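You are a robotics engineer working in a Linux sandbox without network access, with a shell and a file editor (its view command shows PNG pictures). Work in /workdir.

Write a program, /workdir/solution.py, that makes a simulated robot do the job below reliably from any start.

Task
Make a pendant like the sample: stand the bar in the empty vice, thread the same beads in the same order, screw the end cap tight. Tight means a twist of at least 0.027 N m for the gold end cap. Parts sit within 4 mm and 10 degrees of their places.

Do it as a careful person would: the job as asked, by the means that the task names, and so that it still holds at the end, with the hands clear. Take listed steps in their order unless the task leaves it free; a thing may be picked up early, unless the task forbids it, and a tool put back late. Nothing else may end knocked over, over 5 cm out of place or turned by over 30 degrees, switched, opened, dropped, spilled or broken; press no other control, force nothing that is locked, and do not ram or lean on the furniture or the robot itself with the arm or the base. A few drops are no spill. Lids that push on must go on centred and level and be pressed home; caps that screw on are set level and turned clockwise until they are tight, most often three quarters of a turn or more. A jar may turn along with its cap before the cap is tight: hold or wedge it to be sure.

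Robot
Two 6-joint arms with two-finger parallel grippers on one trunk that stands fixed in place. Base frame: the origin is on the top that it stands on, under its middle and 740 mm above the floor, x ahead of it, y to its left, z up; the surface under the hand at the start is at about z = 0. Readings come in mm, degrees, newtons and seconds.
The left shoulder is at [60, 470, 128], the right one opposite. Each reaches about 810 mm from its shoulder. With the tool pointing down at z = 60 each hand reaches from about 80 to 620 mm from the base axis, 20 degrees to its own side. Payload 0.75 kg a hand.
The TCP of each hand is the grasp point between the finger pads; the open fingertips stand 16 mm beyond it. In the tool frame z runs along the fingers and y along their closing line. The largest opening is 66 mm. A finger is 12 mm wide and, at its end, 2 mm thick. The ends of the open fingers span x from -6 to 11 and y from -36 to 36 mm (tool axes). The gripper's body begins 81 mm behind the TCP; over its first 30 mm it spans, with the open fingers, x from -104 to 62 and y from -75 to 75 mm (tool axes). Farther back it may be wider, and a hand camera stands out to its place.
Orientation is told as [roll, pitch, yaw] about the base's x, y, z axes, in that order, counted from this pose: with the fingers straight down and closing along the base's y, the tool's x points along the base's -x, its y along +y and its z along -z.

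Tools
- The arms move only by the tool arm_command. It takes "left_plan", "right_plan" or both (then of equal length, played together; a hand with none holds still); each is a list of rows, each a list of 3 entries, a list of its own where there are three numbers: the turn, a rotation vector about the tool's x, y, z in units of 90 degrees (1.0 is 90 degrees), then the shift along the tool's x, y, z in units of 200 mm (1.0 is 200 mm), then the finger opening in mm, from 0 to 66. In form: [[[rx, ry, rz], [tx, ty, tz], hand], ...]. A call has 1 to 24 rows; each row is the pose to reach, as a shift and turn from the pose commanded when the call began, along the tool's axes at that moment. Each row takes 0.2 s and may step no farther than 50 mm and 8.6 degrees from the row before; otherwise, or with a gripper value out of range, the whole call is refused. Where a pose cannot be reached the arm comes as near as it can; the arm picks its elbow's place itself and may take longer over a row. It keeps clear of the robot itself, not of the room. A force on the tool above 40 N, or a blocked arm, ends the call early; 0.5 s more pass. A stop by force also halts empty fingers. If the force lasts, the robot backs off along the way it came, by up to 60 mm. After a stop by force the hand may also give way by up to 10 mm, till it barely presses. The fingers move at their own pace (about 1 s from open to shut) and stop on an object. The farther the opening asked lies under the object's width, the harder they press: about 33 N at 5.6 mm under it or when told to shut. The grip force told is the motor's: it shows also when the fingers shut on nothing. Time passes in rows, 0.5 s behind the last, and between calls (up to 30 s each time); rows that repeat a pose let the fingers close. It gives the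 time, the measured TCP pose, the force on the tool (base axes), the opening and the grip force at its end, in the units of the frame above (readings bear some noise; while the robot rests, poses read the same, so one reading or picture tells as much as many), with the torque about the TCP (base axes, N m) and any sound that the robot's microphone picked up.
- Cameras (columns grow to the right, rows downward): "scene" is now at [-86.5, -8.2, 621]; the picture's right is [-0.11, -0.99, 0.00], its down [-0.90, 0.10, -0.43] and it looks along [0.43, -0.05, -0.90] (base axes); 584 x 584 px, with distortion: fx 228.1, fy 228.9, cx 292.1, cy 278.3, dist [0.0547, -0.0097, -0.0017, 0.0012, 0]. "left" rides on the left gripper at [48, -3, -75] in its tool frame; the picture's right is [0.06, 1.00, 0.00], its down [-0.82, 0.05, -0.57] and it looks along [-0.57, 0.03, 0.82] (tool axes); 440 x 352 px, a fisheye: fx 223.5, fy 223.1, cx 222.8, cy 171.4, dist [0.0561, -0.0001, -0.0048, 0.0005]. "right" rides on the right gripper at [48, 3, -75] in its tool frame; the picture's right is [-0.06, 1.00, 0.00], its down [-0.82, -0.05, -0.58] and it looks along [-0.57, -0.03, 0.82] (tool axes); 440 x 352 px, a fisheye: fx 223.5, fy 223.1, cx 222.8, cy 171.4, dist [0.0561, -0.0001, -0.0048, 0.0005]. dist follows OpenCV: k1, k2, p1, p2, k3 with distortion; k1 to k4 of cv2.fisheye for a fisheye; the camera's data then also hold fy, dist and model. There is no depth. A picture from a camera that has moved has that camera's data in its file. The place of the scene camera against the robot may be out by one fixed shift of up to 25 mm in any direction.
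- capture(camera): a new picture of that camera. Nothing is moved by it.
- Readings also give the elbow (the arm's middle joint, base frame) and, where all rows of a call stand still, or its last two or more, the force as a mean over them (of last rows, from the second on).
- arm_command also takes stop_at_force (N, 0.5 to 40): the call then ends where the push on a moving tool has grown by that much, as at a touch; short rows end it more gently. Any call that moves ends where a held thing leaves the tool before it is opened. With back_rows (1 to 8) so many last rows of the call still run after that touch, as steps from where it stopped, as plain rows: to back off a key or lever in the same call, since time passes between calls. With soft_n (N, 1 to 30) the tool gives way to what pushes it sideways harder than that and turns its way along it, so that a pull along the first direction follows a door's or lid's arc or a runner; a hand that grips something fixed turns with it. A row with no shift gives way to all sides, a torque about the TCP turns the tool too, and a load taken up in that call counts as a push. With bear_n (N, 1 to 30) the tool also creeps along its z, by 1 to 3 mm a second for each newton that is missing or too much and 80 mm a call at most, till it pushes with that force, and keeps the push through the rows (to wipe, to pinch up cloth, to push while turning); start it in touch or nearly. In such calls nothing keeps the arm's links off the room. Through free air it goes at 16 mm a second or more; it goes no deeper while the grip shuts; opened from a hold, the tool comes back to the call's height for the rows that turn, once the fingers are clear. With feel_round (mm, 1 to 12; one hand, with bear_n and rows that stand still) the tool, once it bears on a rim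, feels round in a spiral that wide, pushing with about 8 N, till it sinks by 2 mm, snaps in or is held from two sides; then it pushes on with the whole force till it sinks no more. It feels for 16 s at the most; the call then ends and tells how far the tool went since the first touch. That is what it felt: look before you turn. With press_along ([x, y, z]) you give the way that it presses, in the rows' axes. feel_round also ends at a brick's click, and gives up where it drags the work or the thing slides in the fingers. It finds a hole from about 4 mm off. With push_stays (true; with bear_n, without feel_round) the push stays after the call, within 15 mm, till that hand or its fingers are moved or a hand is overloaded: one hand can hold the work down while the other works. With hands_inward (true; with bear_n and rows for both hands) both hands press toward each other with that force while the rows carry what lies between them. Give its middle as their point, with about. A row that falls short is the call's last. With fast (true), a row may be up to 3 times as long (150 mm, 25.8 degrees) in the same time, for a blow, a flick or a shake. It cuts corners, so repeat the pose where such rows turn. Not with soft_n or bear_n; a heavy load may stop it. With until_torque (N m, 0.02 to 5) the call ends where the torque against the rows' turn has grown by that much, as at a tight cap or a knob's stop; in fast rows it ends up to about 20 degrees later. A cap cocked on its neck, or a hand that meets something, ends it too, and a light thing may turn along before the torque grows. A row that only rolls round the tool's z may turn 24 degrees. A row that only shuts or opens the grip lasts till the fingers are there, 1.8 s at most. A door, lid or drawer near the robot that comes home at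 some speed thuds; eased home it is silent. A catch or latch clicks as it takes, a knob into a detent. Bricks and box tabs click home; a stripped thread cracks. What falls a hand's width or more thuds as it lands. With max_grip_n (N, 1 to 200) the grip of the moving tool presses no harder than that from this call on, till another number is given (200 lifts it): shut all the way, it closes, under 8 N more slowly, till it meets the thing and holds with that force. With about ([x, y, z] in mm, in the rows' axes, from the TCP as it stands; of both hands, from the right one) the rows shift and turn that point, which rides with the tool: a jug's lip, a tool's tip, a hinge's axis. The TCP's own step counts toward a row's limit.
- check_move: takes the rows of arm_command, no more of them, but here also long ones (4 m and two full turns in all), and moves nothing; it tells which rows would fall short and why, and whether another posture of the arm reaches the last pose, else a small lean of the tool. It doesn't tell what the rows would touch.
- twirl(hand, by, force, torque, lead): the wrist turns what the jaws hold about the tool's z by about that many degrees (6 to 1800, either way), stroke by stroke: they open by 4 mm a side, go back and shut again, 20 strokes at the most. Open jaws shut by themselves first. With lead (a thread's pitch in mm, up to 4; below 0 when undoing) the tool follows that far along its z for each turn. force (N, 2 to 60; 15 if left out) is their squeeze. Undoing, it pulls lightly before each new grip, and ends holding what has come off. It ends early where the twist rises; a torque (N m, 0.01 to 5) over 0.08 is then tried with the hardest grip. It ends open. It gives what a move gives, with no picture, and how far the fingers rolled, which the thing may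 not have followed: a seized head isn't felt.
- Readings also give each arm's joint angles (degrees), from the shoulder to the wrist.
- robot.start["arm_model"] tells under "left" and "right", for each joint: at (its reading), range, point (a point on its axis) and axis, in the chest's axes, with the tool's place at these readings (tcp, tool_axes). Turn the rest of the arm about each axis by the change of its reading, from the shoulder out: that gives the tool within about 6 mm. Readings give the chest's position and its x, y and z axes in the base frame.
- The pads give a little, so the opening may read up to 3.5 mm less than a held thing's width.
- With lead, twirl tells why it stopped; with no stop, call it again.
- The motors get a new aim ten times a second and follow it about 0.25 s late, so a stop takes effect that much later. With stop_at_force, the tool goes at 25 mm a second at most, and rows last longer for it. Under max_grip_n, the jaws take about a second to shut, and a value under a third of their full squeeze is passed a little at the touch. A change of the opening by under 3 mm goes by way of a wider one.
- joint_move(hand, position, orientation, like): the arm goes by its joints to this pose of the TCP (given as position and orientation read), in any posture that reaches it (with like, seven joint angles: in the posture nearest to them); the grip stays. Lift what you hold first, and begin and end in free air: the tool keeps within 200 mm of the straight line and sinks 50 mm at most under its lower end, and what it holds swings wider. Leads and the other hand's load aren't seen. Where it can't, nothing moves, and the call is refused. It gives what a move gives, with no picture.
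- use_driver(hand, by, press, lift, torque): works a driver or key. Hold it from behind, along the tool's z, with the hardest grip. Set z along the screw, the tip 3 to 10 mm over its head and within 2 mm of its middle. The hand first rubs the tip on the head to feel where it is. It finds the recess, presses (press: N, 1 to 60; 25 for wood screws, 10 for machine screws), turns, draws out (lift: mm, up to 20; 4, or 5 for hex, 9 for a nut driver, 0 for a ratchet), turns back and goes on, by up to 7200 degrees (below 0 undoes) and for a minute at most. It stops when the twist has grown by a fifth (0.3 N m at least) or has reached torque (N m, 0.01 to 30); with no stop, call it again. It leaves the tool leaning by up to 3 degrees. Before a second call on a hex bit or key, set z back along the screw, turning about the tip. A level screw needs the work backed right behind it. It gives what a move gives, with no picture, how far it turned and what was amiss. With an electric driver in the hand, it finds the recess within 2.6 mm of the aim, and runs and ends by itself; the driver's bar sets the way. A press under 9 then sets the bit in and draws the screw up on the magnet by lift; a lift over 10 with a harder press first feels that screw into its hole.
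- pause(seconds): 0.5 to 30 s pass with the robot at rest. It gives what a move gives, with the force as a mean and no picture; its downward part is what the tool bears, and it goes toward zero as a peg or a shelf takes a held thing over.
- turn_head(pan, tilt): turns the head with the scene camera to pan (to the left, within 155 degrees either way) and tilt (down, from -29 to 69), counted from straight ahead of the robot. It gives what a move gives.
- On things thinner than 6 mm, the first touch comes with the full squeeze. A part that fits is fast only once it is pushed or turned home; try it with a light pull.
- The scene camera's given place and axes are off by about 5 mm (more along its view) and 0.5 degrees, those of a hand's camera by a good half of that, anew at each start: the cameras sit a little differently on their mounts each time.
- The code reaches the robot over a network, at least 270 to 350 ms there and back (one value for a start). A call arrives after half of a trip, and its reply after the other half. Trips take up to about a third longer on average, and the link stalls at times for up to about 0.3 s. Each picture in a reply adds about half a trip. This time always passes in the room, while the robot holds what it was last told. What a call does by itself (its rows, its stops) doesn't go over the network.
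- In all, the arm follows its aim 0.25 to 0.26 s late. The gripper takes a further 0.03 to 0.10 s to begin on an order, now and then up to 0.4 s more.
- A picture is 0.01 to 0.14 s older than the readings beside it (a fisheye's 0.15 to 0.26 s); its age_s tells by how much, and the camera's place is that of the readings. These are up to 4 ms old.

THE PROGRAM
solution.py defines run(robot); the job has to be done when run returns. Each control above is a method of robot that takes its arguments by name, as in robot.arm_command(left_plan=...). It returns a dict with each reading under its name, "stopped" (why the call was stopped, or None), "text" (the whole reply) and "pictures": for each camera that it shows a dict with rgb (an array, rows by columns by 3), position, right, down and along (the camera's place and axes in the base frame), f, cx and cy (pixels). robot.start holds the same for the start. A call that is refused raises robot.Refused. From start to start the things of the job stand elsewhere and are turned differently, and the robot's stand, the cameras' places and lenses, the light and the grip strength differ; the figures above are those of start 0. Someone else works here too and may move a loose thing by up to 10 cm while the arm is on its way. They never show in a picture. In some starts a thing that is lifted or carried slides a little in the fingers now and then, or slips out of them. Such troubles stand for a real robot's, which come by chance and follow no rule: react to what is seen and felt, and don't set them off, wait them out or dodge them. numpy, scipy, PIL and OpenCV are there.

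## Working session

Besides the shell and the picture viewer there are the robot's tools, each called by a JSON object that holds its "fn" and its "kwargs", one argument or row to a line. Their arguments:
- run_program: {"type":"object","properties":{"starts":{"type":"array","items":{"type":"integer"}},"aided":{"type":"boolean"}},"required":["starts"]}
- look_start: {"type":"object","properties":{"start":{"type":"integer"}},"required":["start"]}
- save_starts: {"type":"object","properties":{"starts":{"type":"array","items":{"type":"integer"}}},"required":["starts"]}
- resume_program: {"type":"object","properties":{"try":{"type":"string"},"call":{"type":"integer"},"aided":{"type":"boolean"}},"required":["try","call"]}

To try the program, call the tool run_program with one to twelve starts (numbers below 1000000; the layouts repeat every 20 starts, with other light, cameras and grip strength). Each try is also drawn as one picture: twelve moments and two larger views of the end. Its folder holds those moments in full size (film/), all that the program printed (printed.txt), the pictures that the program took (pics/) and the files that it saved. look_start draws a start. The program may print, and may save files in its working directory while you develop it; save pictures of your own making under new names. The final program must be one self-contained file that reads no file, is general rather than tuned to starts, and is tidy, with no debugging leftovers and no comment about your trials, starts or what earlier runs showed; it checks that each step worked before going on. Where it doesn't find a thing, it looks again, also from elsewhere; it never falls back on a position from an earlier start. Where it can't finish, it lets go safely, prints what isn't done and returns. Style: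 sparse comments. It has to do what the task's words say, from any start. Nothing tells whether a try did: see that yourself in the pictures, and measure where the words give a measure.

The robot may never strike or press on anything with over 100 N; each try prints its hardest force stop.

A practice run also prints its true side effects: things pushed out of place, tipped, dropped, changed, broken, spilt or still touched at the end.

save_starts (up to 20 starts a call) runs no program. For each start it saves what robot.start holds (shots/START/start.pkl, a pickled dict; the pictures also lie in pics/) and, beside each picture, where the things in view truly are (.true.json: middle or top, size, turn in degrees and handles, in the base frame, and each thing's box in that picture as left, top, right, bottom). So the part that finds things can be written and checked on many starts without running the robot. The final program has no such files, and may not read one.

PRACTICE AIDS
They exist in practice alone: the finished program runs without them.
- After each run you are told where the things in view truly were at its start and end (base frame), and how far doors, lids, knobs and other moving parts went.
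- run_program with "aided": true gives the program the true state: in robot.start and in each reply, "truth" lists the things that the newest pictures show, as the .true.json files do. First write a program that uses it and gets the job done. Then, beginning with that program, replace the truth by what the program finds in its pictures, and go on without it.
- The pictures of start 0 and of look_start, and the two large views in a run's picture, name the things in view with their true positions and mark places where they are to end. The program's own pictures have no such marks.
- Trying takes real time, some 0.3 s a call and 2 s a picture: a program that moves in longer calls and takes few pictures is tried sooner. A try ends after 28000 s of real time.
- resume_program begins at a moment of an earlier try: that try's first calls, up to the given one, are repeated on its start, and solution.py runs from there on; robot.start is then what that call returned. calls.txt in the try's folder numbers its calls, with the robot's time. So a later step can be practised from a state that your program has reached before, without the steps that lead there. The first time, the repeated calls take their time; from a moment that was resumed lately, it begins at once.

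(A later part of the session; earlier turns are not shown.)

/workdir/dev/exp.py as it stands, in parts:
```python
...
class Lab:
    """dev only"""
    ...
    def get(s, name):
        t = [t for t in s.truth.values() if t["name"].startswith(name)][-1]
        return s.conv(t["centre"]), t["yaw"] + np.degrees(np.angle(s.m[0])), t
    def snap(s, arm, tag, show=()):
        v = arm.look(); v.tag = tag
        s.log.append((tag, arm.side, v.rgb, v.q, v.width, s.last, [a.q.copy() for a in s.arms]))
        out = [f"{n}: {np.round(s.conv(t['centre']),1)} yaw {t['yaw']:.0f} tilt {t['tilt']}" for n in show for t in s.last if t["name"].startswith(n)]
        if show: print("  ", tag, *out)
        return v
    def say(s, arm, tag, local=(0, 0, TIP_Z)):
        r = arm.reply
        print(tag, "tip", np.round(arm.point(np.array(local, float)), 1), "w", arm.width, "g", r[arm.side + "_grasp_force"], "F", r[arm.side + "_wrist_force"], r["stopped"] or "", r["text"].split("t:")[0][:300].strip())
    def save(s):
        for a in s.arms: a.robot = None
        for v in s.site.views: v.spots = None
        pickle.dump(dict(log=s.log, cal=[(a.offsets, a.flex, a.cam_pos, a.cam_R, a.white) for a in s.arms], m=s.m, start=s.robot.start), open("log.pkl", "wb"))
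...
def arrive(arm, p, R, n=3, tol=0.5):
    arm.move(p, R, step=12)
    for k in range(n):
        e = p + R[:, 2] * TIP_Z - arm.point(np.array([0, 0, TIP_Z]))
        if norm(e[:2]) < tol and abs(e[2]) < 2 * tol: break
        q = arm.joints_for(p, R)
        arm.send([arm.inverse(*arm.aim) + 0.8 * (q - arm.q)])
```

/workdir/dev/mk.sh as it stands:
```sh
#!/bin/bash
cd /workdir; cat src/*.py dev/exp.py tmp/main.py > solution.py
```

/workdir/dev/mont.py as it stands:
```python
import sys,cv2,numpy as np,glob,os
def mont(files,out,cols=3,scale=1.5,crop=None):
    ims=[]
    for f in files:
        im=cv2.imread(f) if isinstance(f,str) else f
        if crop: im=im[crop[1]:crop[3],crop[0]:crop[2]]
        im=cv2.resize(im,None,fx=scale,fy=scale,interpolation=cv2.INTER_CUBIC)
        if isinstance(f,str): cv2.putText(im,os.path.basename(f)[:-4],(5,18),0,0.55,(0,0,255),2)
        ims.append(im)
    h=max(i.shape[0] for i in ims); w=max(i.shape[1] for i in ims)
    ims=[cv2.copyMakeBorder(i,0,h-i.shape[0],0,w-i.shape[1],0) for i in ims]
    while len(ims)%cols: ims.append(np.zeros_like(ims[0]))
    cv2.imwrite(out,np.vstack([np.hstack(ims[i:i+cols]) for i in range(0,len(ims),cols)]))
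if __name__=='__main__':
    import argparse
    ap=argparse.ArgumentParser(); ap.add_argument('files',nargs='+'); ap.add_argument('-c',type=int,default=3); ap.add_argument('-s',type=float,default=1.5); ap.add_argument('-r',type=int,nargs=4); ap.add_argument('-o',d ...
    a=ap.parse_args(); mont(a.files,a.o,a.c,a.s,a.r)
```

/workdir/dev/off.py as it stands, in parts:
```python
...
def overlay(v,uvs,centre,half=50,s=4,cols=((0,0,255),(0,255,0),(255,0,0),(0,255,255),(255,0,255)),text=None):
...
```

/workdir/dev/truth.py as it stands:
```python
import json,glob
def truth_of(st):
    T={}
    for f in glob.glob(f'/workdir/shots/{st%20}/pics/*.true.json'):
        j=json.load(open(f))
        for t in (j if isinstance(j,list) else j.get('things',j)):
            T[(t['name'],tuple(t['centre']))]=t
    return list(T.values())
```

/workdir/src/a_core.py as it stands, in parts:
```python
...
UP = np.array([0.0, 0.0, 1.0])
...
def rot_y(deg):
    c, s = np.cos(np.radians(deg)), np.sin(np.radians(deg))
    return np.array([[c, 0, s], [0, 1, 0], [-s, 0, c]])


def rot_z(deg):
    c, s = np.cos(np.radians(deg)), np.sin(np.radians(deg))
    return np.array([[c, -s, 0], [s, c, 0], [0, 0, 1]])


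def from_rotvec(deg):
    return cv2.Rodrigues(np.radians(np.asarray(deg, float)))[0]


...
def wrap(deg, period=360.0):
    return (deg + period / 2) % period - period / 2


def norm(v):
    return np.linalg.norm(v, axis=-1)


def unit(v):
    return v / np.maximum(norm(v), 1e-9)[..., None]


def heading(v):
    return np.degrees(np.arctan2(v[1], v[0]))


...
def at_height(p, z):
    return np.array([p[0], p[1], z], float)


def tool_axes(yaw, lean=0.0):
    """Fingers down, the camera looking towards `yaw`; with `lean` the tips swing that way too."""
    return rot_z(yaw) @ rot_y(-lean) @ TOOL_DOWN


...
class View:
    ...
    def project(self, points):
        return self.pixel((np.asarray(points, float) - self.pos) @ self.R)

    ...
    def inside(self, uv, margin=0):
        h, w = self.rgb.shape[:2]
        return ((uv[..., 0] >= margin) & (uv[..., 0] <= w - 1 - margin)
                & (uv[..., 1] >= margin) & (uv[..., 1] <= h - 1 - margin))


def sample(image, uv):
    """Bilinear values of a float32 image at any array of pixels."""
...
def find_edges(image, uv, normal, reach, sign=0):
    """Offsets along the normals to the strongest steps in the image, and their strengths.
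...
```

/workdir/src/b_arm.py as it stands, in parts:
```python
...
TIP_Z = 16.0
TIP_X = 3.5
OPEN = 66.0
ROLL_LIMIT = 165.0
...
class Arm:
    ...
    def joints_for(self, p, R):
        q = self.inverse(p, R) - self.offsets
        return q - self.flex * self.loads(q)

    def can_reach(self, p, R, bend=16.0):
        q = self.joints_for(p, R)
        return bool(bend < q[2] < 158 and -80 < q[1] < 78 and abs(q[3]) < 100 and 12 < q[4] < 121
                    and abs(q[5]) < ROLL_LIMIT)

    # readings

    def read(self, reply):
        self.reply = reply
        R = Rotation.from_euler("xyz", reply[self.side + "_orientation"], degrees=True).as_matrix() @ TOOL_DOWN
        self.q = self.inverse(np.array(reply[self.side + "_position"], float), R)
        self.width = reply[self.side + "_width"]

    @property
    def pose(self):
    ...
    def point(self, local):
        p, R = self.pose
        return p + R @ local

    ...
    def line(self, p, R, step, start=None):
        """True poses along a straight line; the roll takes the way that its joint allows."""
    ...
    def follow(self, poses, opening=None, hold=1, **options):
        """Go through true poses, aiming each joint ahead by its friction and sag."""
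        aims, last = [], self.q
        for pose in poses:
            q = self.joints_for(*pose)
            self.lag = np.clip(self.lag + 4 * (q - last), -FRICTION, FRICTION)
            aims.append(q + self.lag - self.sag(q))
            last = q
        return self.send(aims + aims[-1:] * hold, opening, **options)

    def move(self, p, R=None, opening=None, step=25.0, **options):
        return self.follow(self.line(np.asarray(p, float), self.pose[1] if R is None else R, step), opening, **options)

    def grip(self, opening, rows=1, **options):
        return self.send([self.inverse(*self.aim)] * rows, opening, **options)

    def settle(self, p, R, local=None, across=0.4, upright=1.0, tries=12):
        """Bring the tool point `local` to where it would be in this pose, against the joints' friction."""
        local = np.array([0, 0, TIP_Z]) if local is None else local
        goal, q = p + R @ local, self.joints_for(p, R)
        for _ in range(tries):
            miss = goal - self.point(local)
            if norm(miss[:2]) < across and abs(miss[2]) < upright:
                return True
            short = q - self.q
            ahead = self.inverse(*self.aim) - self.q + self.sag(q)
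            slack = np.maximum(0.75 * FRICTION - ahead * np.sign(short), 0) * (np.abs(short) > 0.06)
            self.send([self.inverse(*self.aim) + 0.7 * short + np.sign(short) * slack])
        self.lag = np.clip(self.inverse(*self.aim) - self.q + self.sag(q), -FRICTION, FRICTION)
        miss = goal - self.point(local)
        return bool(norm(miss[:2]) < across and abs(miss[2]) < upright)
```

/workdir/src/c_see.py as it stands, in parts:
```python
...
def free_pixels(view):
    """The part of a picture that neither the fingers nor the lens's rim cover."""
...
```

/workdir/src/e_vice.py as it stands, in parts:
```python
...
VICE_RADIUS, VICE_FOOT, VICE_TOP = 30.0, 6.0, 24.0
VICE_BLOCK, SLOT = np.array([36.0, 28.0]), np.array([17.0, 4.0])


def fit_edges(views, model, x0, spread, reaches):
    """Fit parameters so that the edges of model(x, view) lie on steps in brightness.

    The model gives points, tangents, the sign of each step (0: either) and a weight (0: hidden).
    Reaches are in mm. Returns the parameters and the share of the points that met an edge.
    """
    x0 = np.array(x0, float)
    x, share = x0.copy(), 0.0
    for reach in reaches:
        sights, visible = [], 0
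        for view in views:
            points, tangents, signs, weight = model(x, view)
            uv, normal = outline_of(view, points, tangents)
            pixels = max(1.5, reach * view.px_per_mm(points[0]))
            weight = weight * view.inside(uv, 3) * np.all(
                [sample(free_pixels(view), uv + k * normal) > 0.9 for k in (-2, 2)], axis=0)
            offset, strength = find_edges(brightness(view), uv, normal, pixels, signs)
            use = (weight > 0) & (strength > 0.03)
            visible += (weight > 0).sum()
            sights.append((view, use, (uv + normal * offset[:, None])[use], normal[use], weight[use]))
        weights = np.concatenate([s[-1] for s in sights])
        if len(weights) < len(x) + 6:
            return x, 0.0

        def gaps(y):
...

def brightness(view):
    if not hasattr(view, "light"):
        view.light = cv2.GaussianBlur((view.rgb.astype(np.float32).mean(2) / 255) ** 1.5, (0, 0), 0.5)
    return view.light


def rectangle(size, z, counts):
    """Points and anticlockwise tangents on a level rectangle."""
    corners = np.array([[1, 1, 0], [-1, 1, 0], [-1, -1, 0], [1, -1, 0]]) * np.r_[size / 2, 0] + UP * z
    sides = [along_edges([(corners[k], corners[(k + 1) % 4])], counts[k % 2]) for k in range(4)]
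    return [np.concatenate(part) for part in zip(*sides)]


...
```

View /workdir/tmp/m.png

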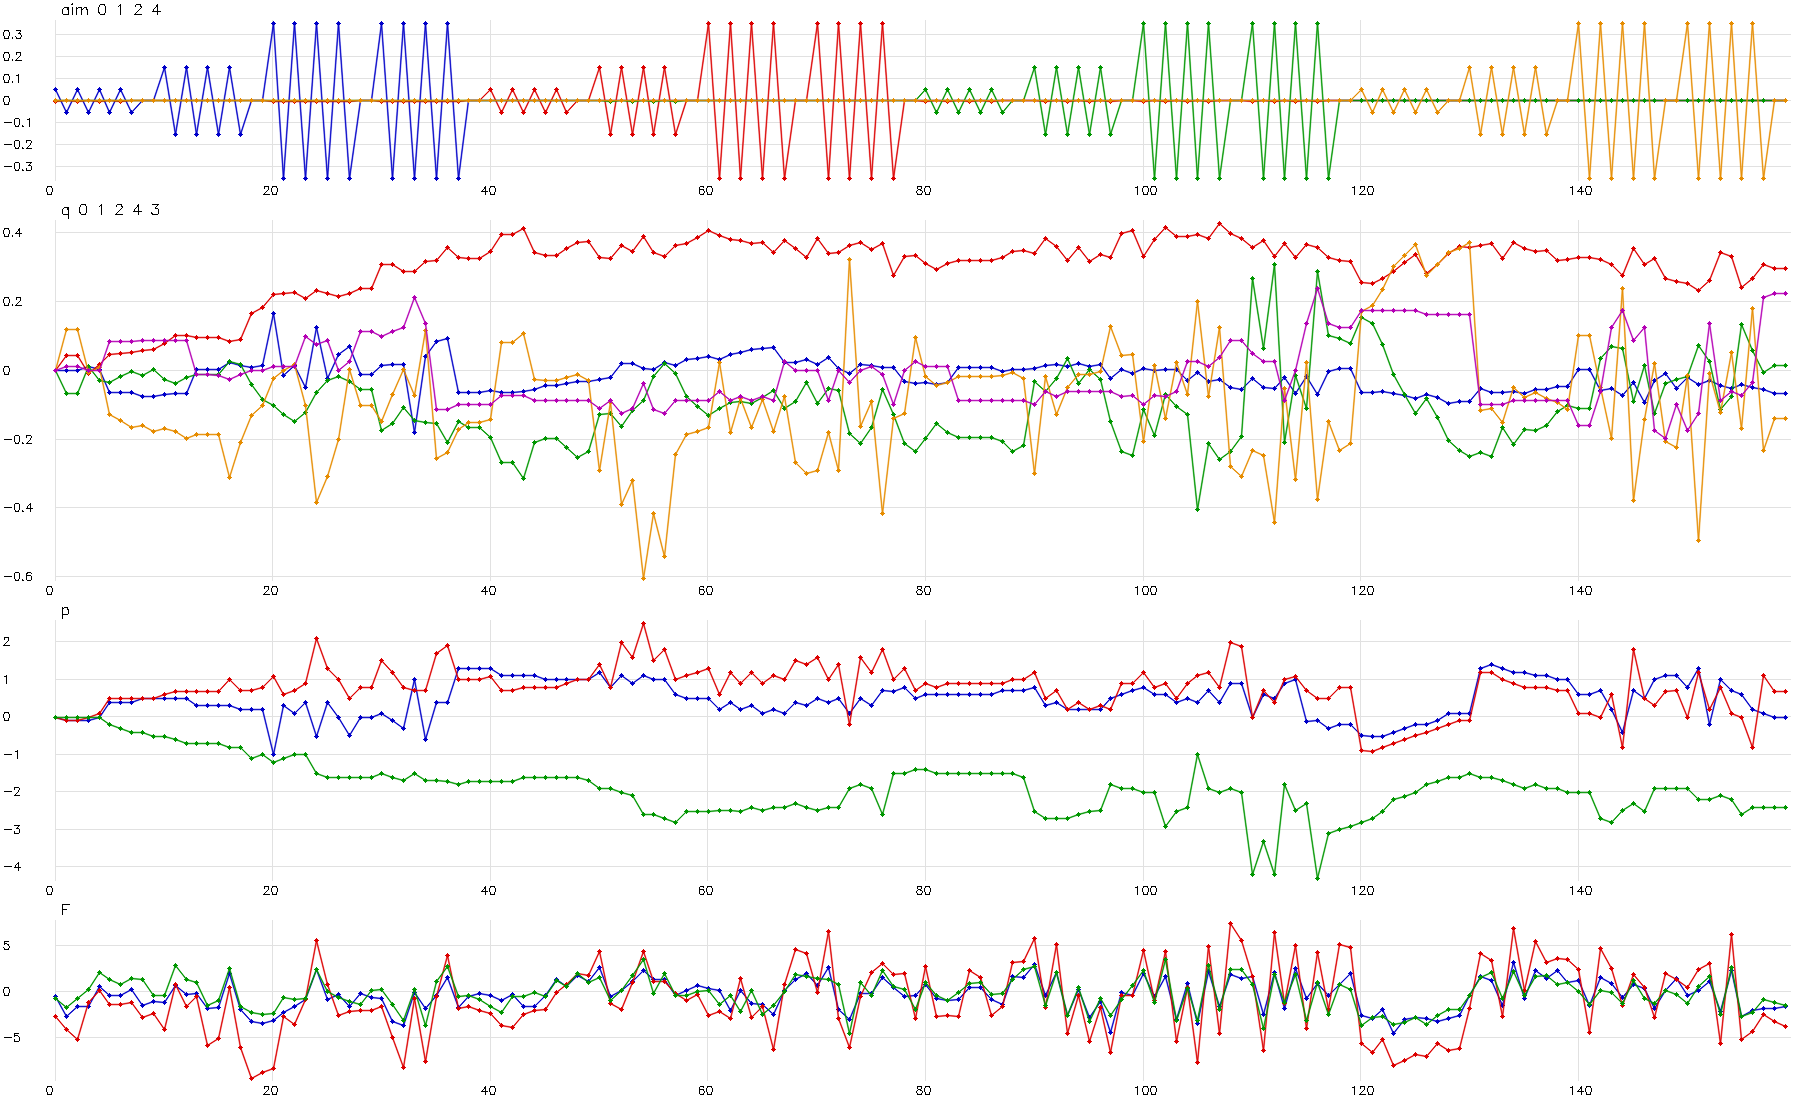

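```bash
cd /workdir && python - <<'E'
s=open('src/e_vice.py').read()
s=s.replace("def fit_edges(views, model, x0, spread, reaches):","def fit_edges(views, model, x0, spread, reaches, image=brightness):").replace("find_edges(brightness(view), uv","find_edges(picture, uv")
s=s.replace("        for view in views:\n            points, tangents, signs","        for view, picture in zip(views, pictures):\n            points, tangents, signs")
s=s.replace("    x, share = x0.copy(), 0.0\n","    x, share = x0.copy(), 0.0\n    pictures = [cv2.GaussianBlur(image(view), (0, 0), 0.5) for view in views]\n")
a=s.index('def brightness'); b=s.index('def rectangle')
s=s[:a]+s[b:]
s=s.replace('''def fit_edges(''','''def brightness(view):
    return (view.rgb.astype(np.float32).mean(2) / 255) ** 1.5


def blueness(view):
    return (view.rgb[..., 2].astype(np.float32) / 255) ** 1.5


def fit_edges(''')
s=s.replace("np.array([17.0, 4.0])","np.array([17.0, 4.0])\nHOLDER, HOLDER_TOP = np.array([34.0, 22.0]), 26.0")
s+='''

def holder_edges(x, view):
    """x: the middle of the holder's top and its heading."""
    R = rot_z(x[3])
    eye = R.T @ (view.pos - x[:3])
    points, tangents = rectangle(HOLDER, 0.0, (9, 6))
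    near = (np.cross(tangents, UP) * (eye - points)).sum(1) > 0
    points = points - UP * near[:, None] * (HOLDER_TOP - BOARD_Z)
    return x[:3] + points @ R.T, tangents @ R.T, np.full(len(points), -1), np.ones(len(points))
'''
open('src/e_vice.py','w').write(s)
E
cat > tmp/t7.py <<'E'
exec(open('dev/off.py').read())
sites=pickle.load(open('tmp/sites.pkl','rb'))
res=[];ims=[]
for st,(site,T,off) in sites.items():
    t=[t for t in T if 'bar' in t['name']][0]; c=site.holder
    vs=sorted([v for v in site.views if v.inside(v.project(c),30) and sample(free_pixels(v),v.project(c)[None])[0]>.5],key=lambda v:norm(v.pos-c))[:7]
    def model(x,view):
        global HOLDER,HOLDER_TOP
        HOLDER=x[4:6];HOLDER_TOP=x[2]-x[6]
        return holder_edges(x,view)
    x0=np.r_[c[:2],26,site.holder_yaw,34,22,0]
    x,sh=fit_edges(vs,model,x0,np.array([5,5,3,15,5,5,2.]),(6,3,1.5,1.5),blueness)
    print(st,len(vs),round(sh,2),(x[:3]-t['centre']-off)[:2],x[2:],wrap(x[3]-site.board.yaw,90).round(1),(x[:3]-site.board.middle)@rot_z(site.board.yaw)); res.append(x[2:])
    for v in vs[:1]: ims.append(overlay(v,[v.project(model(x,v)[0][model(x,v)[3]>0])],v.project(x[:3]),35,3))
print(np.median(res,0)); mont(ims[:16],'tmp/m.png',8,1)
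E
python tmp/t7.py
```

```text
0 7 0.86 [-0.71 -2.03] [24.46 -0.34 36.42 24.72  0.1 ] -0.2 [-75.41  40.12  12.46]
1 7 0.9 [0.36 2.04] [24.37 -0.6  36.84 25.17  1.5 ] -0.4 [ 75.42 -40.04  12.37]
2 7 0.93 [-1.75  1.89] [24.9   1.11 36.6  24.68  0.52] -0.1 [ 74.92 -39.91  12.9 ]
3 7 0.99 [0.63 1.51] [24.24 -0.47 36.93 25.21  1.21] -0.2 [ 75.01 -39.93  12.24]
4 7 0.76 [-4.64  3.43] [24.99  1.18 36.57 25.25  1.45] 0.2 [ 75.25 -39.77  12.99]
5 7 0.99 [-0.6   1.74] [24.77  0.39 36.57 24.65  0.64] 0.1 [ 75.28 -39.92  12.77]
6 7 0.99 [-0.29  1.95] [24.68 -0.   36.49 24.37  0.15] -0.1 [ 75.24 -39.85  12.68]
7 7 0.87 [1.75 2.3 ] [24.22 -0.45 36.67 25.77  0.24] -0.2 [ 75.66 -39.9   12.22]
8 7 0.97 [0.23 2.04] [25.75 -0.08 36.36 24.18  0.58] -0.1 [ 75.08 -39.95  13.75]
9 7 0.87 [-0.38  1.97] [ 25.07 179.95  36.4   24.83   1.19] -0.1 [ 75.09 -39.88  13.07]
10 7 0.87 [1.21 1.39] [24.65  0.22 37.02 25.07  1.29] 0.7 [ 75.14 -39.64  12.65]
11 6 0.95 [-0.24  1.11] [25.59 -0.61 36.25 24.21  0.67] -0.1 [ 74.92 -39.95  13.59]
12 7 0.99 [1.67 0.55] [25.01 -0.38 36.36 24.41  0.53] 0.0 [ 74.87 -39.82  13.01]
13 7 0.85 [-0.32 -2.17] [24.08  0.22 36.82 25.66  0.7 ] 0.3 [-75.51  39.88  12.08]
14 7 0.94 [0.33 1.49] [25.34  0.15 36.54 24.22  0.56] 0.2 [ 74.81 -39.81  13.34]
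15 7 0.99 [-0.23 -1.66] [24.96  1.22 36.61 24.64  0.56] 0.2 [-74.95  40.    12.96]
16 7 0.98 [-0.46  2.26] [25.18  0.44 36.39 24.5   0.72] 0.0 [ 74.76 -39.98  13.18]
17 7 0.98 [0.21 2.13] [24.82  0.77 36.6  24.51  0.46] 0.0 [ 75.07 -39.76  12.82]
18 7 0.88 [0.34 1.58] [24.77 -2.06 36.83 24.59  0.8 ] -0.5 [ 74.89 -39.73  12.77]
19 7 0.92 [-3.08  2.47] [24.29  1.16 36.9  25.28  1.07] 0.2 [ 75.2  -39.99  12.29]
[24.8   0.19 36.59 24.67  0.66]
```

View /workdir/tmp/m.png

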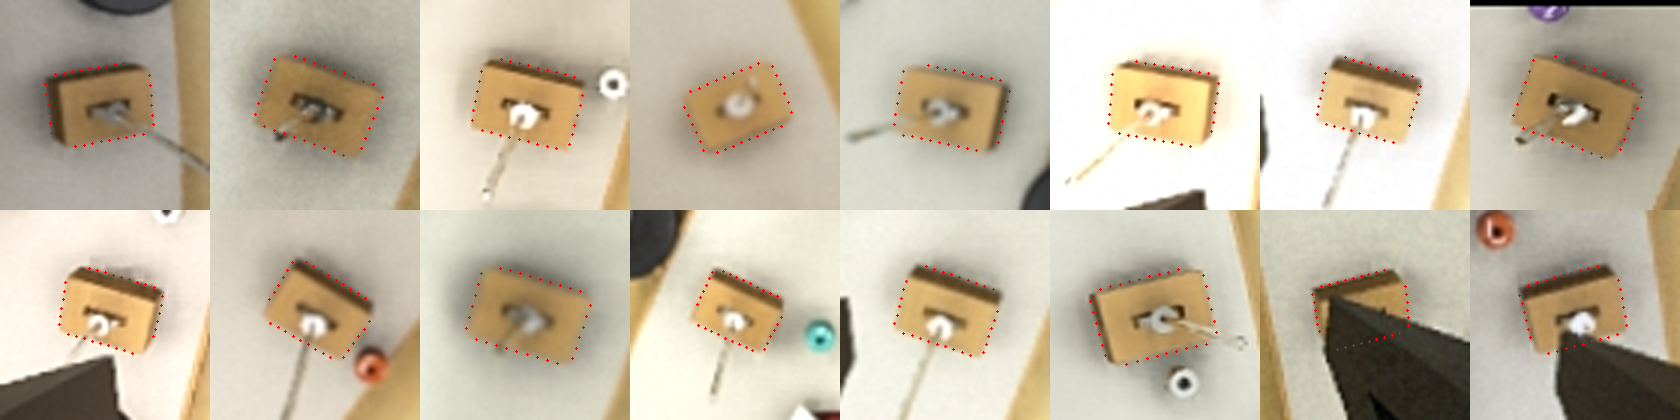

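```bash
cd /workdir && sed -i 's/np.array(\[34.0, 22.0\]), 26.0/np.array([36.3, 24.3]), 26.0/' src/e_vice.py && python - <<'E'
s=open('src/b_arm.py').read()
s=s.replace('''    # readings
''','''    def within_reach(self, p, R):
        """The pose itself or, where it lies too far out, the same fingertips with the hand leaning."""
        tips = p + R @ TIPS
        axis = unit(np.cross(tips - self.shoulder, UP))
        for lean in np.arange(0, 45, 0.5):
            turned = from_rotvec(axis * lean) @ R
            if self.joints_for(tips - turned @ TIPS, turned)[2] > LEAST_BEND:
                break
        return tips - turned @ TIPS, turned

    # readings
''')
s=s.replace("def can_reach(self, p, R, bend=16.0):","def can_reach(self, p, R, bend=LEAST_BEND):")
s=s.replace("TIP_X = 3.5\n","TIPS = np.array([0.0, 0.0, TIP_Z])\nLEAST_BEND = 18.0\n")
s=s.replace("            q = self.joints_for(*pose)\n","            q = self.joints_for(*self.within_reach(*pose))\n")
a=s.index("    def settle(")
s=s[:a].rstrip()+"\n"
open('src/b_arm.py','w').write(s)
E
cat > src/f_plan.py <<'E'


# ---------------------------------------------------------------- room for the hand

SAFE_Z = 140.0
HAND_BOXES = np.array([[[-32, -77, -200], [32, 77, -79]], [[28, -22, -130], [68, 22, -62]],
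                       [[-106, -27, -200], [-30, 27, -79]]], float)


def pose_with(local, point, R):
    """The tool's pose that brings its point `local` to `point`."""
    return np.asarray(point, float) - R @ local, R


def hand_gap(pose, opening, points):
    """Roughly how far the nearest of the points is from the hand, or the hand's body from the table."""
    p, R = pose
    local = (points - p) @ R
    x, back, out = local[:, 0], TIP_Z - local[:, 2], np.abs(local[:, 1]) - opening / 2
    gaps = [np.max([-back, 0.98 * (x - 8.6 - 0.21 * back), 0.92 * (-1.1 - 0.42 * back - x), -out - opening / 2,
                    0.9 * (out - 2 - 0.49 * back), out - 30, back - 100, np.abs(x) - 32], axis=0).min()]
    for low, high in HAND_BOXES:
        gaps.append(np.maximum(low - local, local - high).max(1).min())
        gaps.append(p[2] + np.minimum(low * R[2], high * R[2]).sum() - BOARD_Z)
    return min(gaps)


def column(point, radius, low, high):
    t = np.linspace(0, 2 * np.pi, int(6 + 1.5 * radius), endpoint=False)
    rim = np.c_[np.cos(t), np.sin(t), 0 * t] * radius
    return np.concatenate([at_height(point, z) + rim for z in np.arange(high, low - 0.1, -8.0)])
E
cat > tmp/main.py <<'E'
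def over(A, p, R, opening=None, z=SAFE_Z):
    p0, R0 = A.pose; t0 = p0 + R0 @ TIPS; t1 = p + R @ TIPS
    a = pose_with(TIPS, at_height(t0, max(z, t0[2])), R0); b = pose_with(TIPS, at_height(t1, max(z, t1[2])), R)
    A.follow(A.line(*a, 12) + A.line(*b, 25, start=a), opening, hold=0)
    A.move(p, R, step=12)
def vice_fit(v, x0, loose=False):
    return fit_edges([v], vice_edges, x0, np.array([5, 5, 1.0, 5, .05, .05]), (5, 2.5, 1.2, 1.2))
def run(robot):
    L = Lab(robot); site = L.site
    try:
        vice, vyaw, _ = L.get("bead vice")
        A = min(L.arms, key=lambda a: norm(a.shoulder - vice)); O = [a for a in L.arms if a is not A][0]
        H = np.r_[site.holder[:2], 26, site.holder_yaw]
        near = sorted(site.views, key=lambda v: norm(v.pos - site.holder))[:7]
        H, sh = fit_edges(near, holder_edges, H, np.array([5, 5, .1, 15]), (6, 3, 1.5), blueness)
        q0 = heading(H[:3] - A.shoulder); y0 = q0 + wrap(H[3] - q0, 180)
        R = tool_axes(y0); G = np.array([3.5, 0, TIP_Z]); gz = 35.0
        over(A, *pose_with(G, at_height(H, 115), R), opening=24)
        A.move(*pose_with(G, at_height(H, 62), R), step=8)
        v = L.snap(A, "holder"); H2, sh = fit_edges([v], holder_edges, H, np.array([5, 5, 1, 3]), (5, 2.5, 1.2), blueness); print("holder", H2 - H, sh); H = H2
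        arrive(A, *pose_with(G, H[:3] + UP * (gz - 26), R)); L.say(A, "at", G)
        v = L.snap(A, "at")
        A.grip(0); L.say(A, "shut", G); L.snap(A, "shut", ["pendant"])
        p, R = A.pose; foot = R.T @ (H[:3] - 12 * UP - p); foot[1] = 0; print("foot in hand", foot)
        hand = R.T @ rot_z(y0)   # bar axes in the tool
        A.move(p + UP * 25, R, step=3); L.snap(A, "lift", ["pendant"])
        V = np.r_[vice[:2], vice[2] + 12, vyaw, 0, 0]
        q0 = heading(vice - A.shoulder); y1 = q0 + wrap(vyaw - q0, 180)
        def bar_pose(local, tilt, corner=8.0):
            B = rot_z(y1) @ rot_y(tilt); Rt = B @ hand.T
            return pose_with(foot + hand @ [corner, 0, 0], V[:3] + rot_z(y1) @ local, Rt)
        over(A, *bar_pose([4, 0, 25], 8), z=165)
        V0 = V.copy()
        for trial, off in enumerate([0, 1.8, -1.8, 0]):
            A.move(*bar_pose([4, 0, 14], 8), step=5)
            v = L.snap(A, f"hover{trial}", ["pendant", "bead vice"]); V, sh = vice_fit(v, V); print("vice", V - V0, sh)
            y1 = y1 + wrap(V[3] - y1, 180)
            arrive(A, *bar_pose([4, off, 3], 8)); C = foot + hand @ [8, 0, 0]
            def rep(tag):
                print(tag, np.round(rot_z(y1).T @ (A.point(C) - V[:3]), 1), A.reply[A.side + "_wrist_force"], A.reply["stopped"] or "", [l for l in A.reply["text"].split("\n") if "sound" in l or "heard" in l])
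            rep("above")
            A.follow([bar_pose([4, off, z], 8) for z in (2, 1, 0, -1, -2, -3)]); rep("touch"); L.snap(A, f"touch{trial}", ["pendant"])
            A.follow([bar_pose([4, off + y, -3], 8) for y in (.6, 1.2, 1.8, 2.4, 1.8, 1.2, .6, 0, -.6, -1.2, -1.8, -2.4, -1.8, -1.2, -.6, 0)]); rep("sweep"); L.snap(A, f"sweep{trial}", ["pendant", "bead vice"])
            A.follow([bar_pose([x, off, -4], 8) for x in np.arange(4.5, 10.1, .5)]); rep("slide"); L.snap(A, f"slide{trial}", ["pendant", "bead vice"])
            A.follow([bar_pose([9.5, off, -4 - 4 * t], 8) for t in np.linspace(0, 1, 5)] + [bar_pose([9.5, off, -8 - 3 * t], 8 - 8 * t) for t in np.linspace(0, 1, 9)]); rep("upright")
            A.follow([bar_pose([9.5, off, z], 0) for z in (-12, -13, -14, -15, -16)]); rep("home"); L.snap(A, f"home{trial}", ["pendant", "bead vice"])
            if trial < 3:
                p, R = A.pose; A.move(p + UP * 25, R, step=2); L.snap(A, f"out{trial}", ["pendant", "bead vice"])
        A.grip(24); L.snap(A, "open", ["pendant", "bead vice"])
        p, R = A.pose; A.move(p + UP * 90, R, step=8); L.snap(A, "clear", ["pendant", "bead vice"])
    finally:
        L.save()
E
dev/mk.sh
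```

```text
(no output)
```

{"fn": "run_program", "kwargs": {
  "starts": [8],
  "aided": true
}}

```text
start 8: the program ran to its end; ended at 231 s after 116 calls; force stops 0; side effects: none; picture: runs/014_start8/film.png
truly, at the start (base frame, mm): bead vice middle [215.0, -40.0, 24.0], turned 124.0 degrees; pendant bar middle [219.0, 33.0, 57.0], turned -180.0 degrees; silver spacer bead middle [297.0, -230.0, 4.0], turned 172.0 degrees; teal drum bead middle [207.0, 204.0, 6.0], turned 20.0 degrees; purple drum bead middle [301.0, -139.0, 6.0], turned 25.0 degrees; orange drum bead middle [294.0, -191.0, 6.0], turned -133.0 degrees; blue drum bead middle [46.0, -209.0, 6.0], turned 120.0 degrees; silver spacer bead middle [232.0, 81.0, 16.0], turned -39.0 degrees; gold end cap middle [367.0, 95.0, 6.0], turned 170.0 degrees; beading board middle [179.0, -40.0, 13.0], turned 90.0 degrees; sample pendant middle [140.0, 95.0, 64.0], turned 90.0 degrees; green drum bead middle [131.0, -156.0, 18.0], turned 90.0 degrees; pink drum bead middle [179.0, -200.0, 18.0], turned 90.0 degrees
truly, at the end (base frame, mm): bead vice middle [215.0, -38.0, 24.0], turned 124.0 degrees; pendant bar middle [215.0, -38.0, 66.0], turned -56.0 degrees; teal drum bead middle [207.0, 204.0, 6.0], turned 20.0 degrees; purple drum bead middle [301.0, -139.0, 6.0], turned 25.0 degrees; orange drum bead middle [294.0, -191.0, 6.0], turned -133.0 degrees; blue drum bead middle [46.0, -209.0, 6.0], turned 120.0 degrees; silver spacer bead middle [232.0, 81.0, 16.0], turned -38.0 degrees; gold end cap middle [367.0, 95.0, 6.0], turned 170.0 degrees; beading board middle [179.0, -40.0, 13.0], turned 90.0 degrees; sample pendant middle [140.0, 96.0, 64.0], turned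 90.0 degrees; green drum bead middle [131.0, -156.0, 18.0], turned 90.0 degrees; pink drum bead middle [179.0, -200.0, 18.0], turned 90.0 degrees
ep [ 3.6  0.4 -2.7] [3.7, 9.7, 1.4]  []
   sweep1 pendant: [221.8 -36.1  77. ] yaw -56 tilt 8 bead vice: [222.8 -38.1  24. ] yaw 124 tilt 0
slide [ 7.2  0.8 -4. ] [-3.3, -11.9, -0.7]  []
   slide1 pendant: [218.8 -33.1  76. ] yaw -56 tilt 8 bead vice: [222.8 -38.1  24. ] yaw 124 tilt 0
upright [  7.9   0.9 -13.7] [4.0, 11.8, -1.0]  []
home [  8.2   1.  -14.4] [2.5, 5.1, 10.0]  []
   home1 pendant: [222.8 -38.1  65. ] yaw -56 tilt 0 bead vice: [222.8 -38.1  24. ] yaw 124 tilt 0
   out1 pendant: [222.8 -36.1  90. ] yaw -56 tilt 0 bead vice: [222.8 -38.1  24. ] yaw 124 tilt 0
   hover2 pendant: [221.8 -36.1  95. ] yaw -56 tilt 8 bead vice: [222.8 -38.1  24. ] yaw 124 tilt 0
vice [ 0.10070363  1.71207691  0.36260288 -0.11341736 -0.00492076 -0.00411793] 0.8793103448275862
above [3.7 0.2 0.7] [-4.3, -9.7, -0.9]  []
touch [ 4.7 -2.  -1.4] [-0.9, -2.1, 5.7]  []
   touch2 pendant: [223.8 -34.1  79. ] yaw -56 tilt 8
sweep [ 4.5 -3.2 -1.4] [2.9, 11.2, 2.6]  []
   sweep2 pendant: [224.8 -33.1  79. ] yaw -56 tilt 8 bead vice: [222.8 -38.1  24. ] yaw 124 tilt 0
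slide [ 8.  -3.7 -1.4] [-1.7, -11.5, 1.8]  []
   slide2 pendant: [222.8 -30.2  79. ] yaw -56 tilt 8 bead vice: [222.8 -38.1  24. ] yaw 124 tilt 0
upright [ 9.1 -5.4 -1.7] [1.9, 5.5, 8.6]  []
home [ 9.9 -5.8 -1.6] [-1.0, -6.5, 17.1]  []
   home2 pendant: [226.8 -33.1  78. ] yaw -49 tilt 1 bead vice: [222.8 -37.1  24. ] yaw 124 tilt 0
   out2 pendant: [226.8 -32.1 101. ] yaw -49 tilt 1 bead vice: [222.8 -37.1  24. ] yaw 124 tilt 0
   hover3 pendant: [222.8 -35.1  95. ] yaw -49 tilt 9 bead vice: [222.8 -37.1  24. ] yaw 124 tilt 0
vice [-0.04692925  2.1268962   0.54717731  0.32217966 -0.00611386 -0.00583943] 0.8
above [2.8 2.1 0.4] [-2.1, -6.9, 0.6]  []
touch [ 3.5 -0.  -2.8] [-0.4, 0.0, 3.7]  []
   touch3 pendant: [221.8 -35.1  78. ] yaw -49 tilt 9
sweep [ 4.4  0.4 -3.3] [3.3, 9.7, 1.3]  []
   sweep3 pendant: [221.8 -35.1  78. ] yaw -48 tilt 9 bead vice: [222.8 -37.1  24. ] yaw 124 tilt 0
slide [ 8.1  0.4 -3.3] [-3.3, -14.8, 1.5]  []
   slide3 pendant: [219.8 -31.2  78. ] yaw -50 tilt 9 bead vice: [222.8 -37.1  24. ] yaw 124 tilt 0
upright [  8.5   0.6 -14. ] [4.0, 10.6, -1.3]  []
home [  8.9   0.6 -14.7] [1.7, 4.7, 9.6]  []
   home3 pendant: [222.8 -36.1  65. ] yaw -54 tilt 1 bead vice: [222.8 -37.1  24. ] yaw 124 tilt 0
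   open pendant: [222.8 -37.1  66. ] yaw -56 tilt 0 bead vice: [222.8 -37.1  24. ] yaw 124 tilt 0
   clear pendant: [222.8 -37.1  66. ] yaw -56 tilt 0 bead vice: [222.8 -37.1  24. ] yaw 124 tilt 0
```

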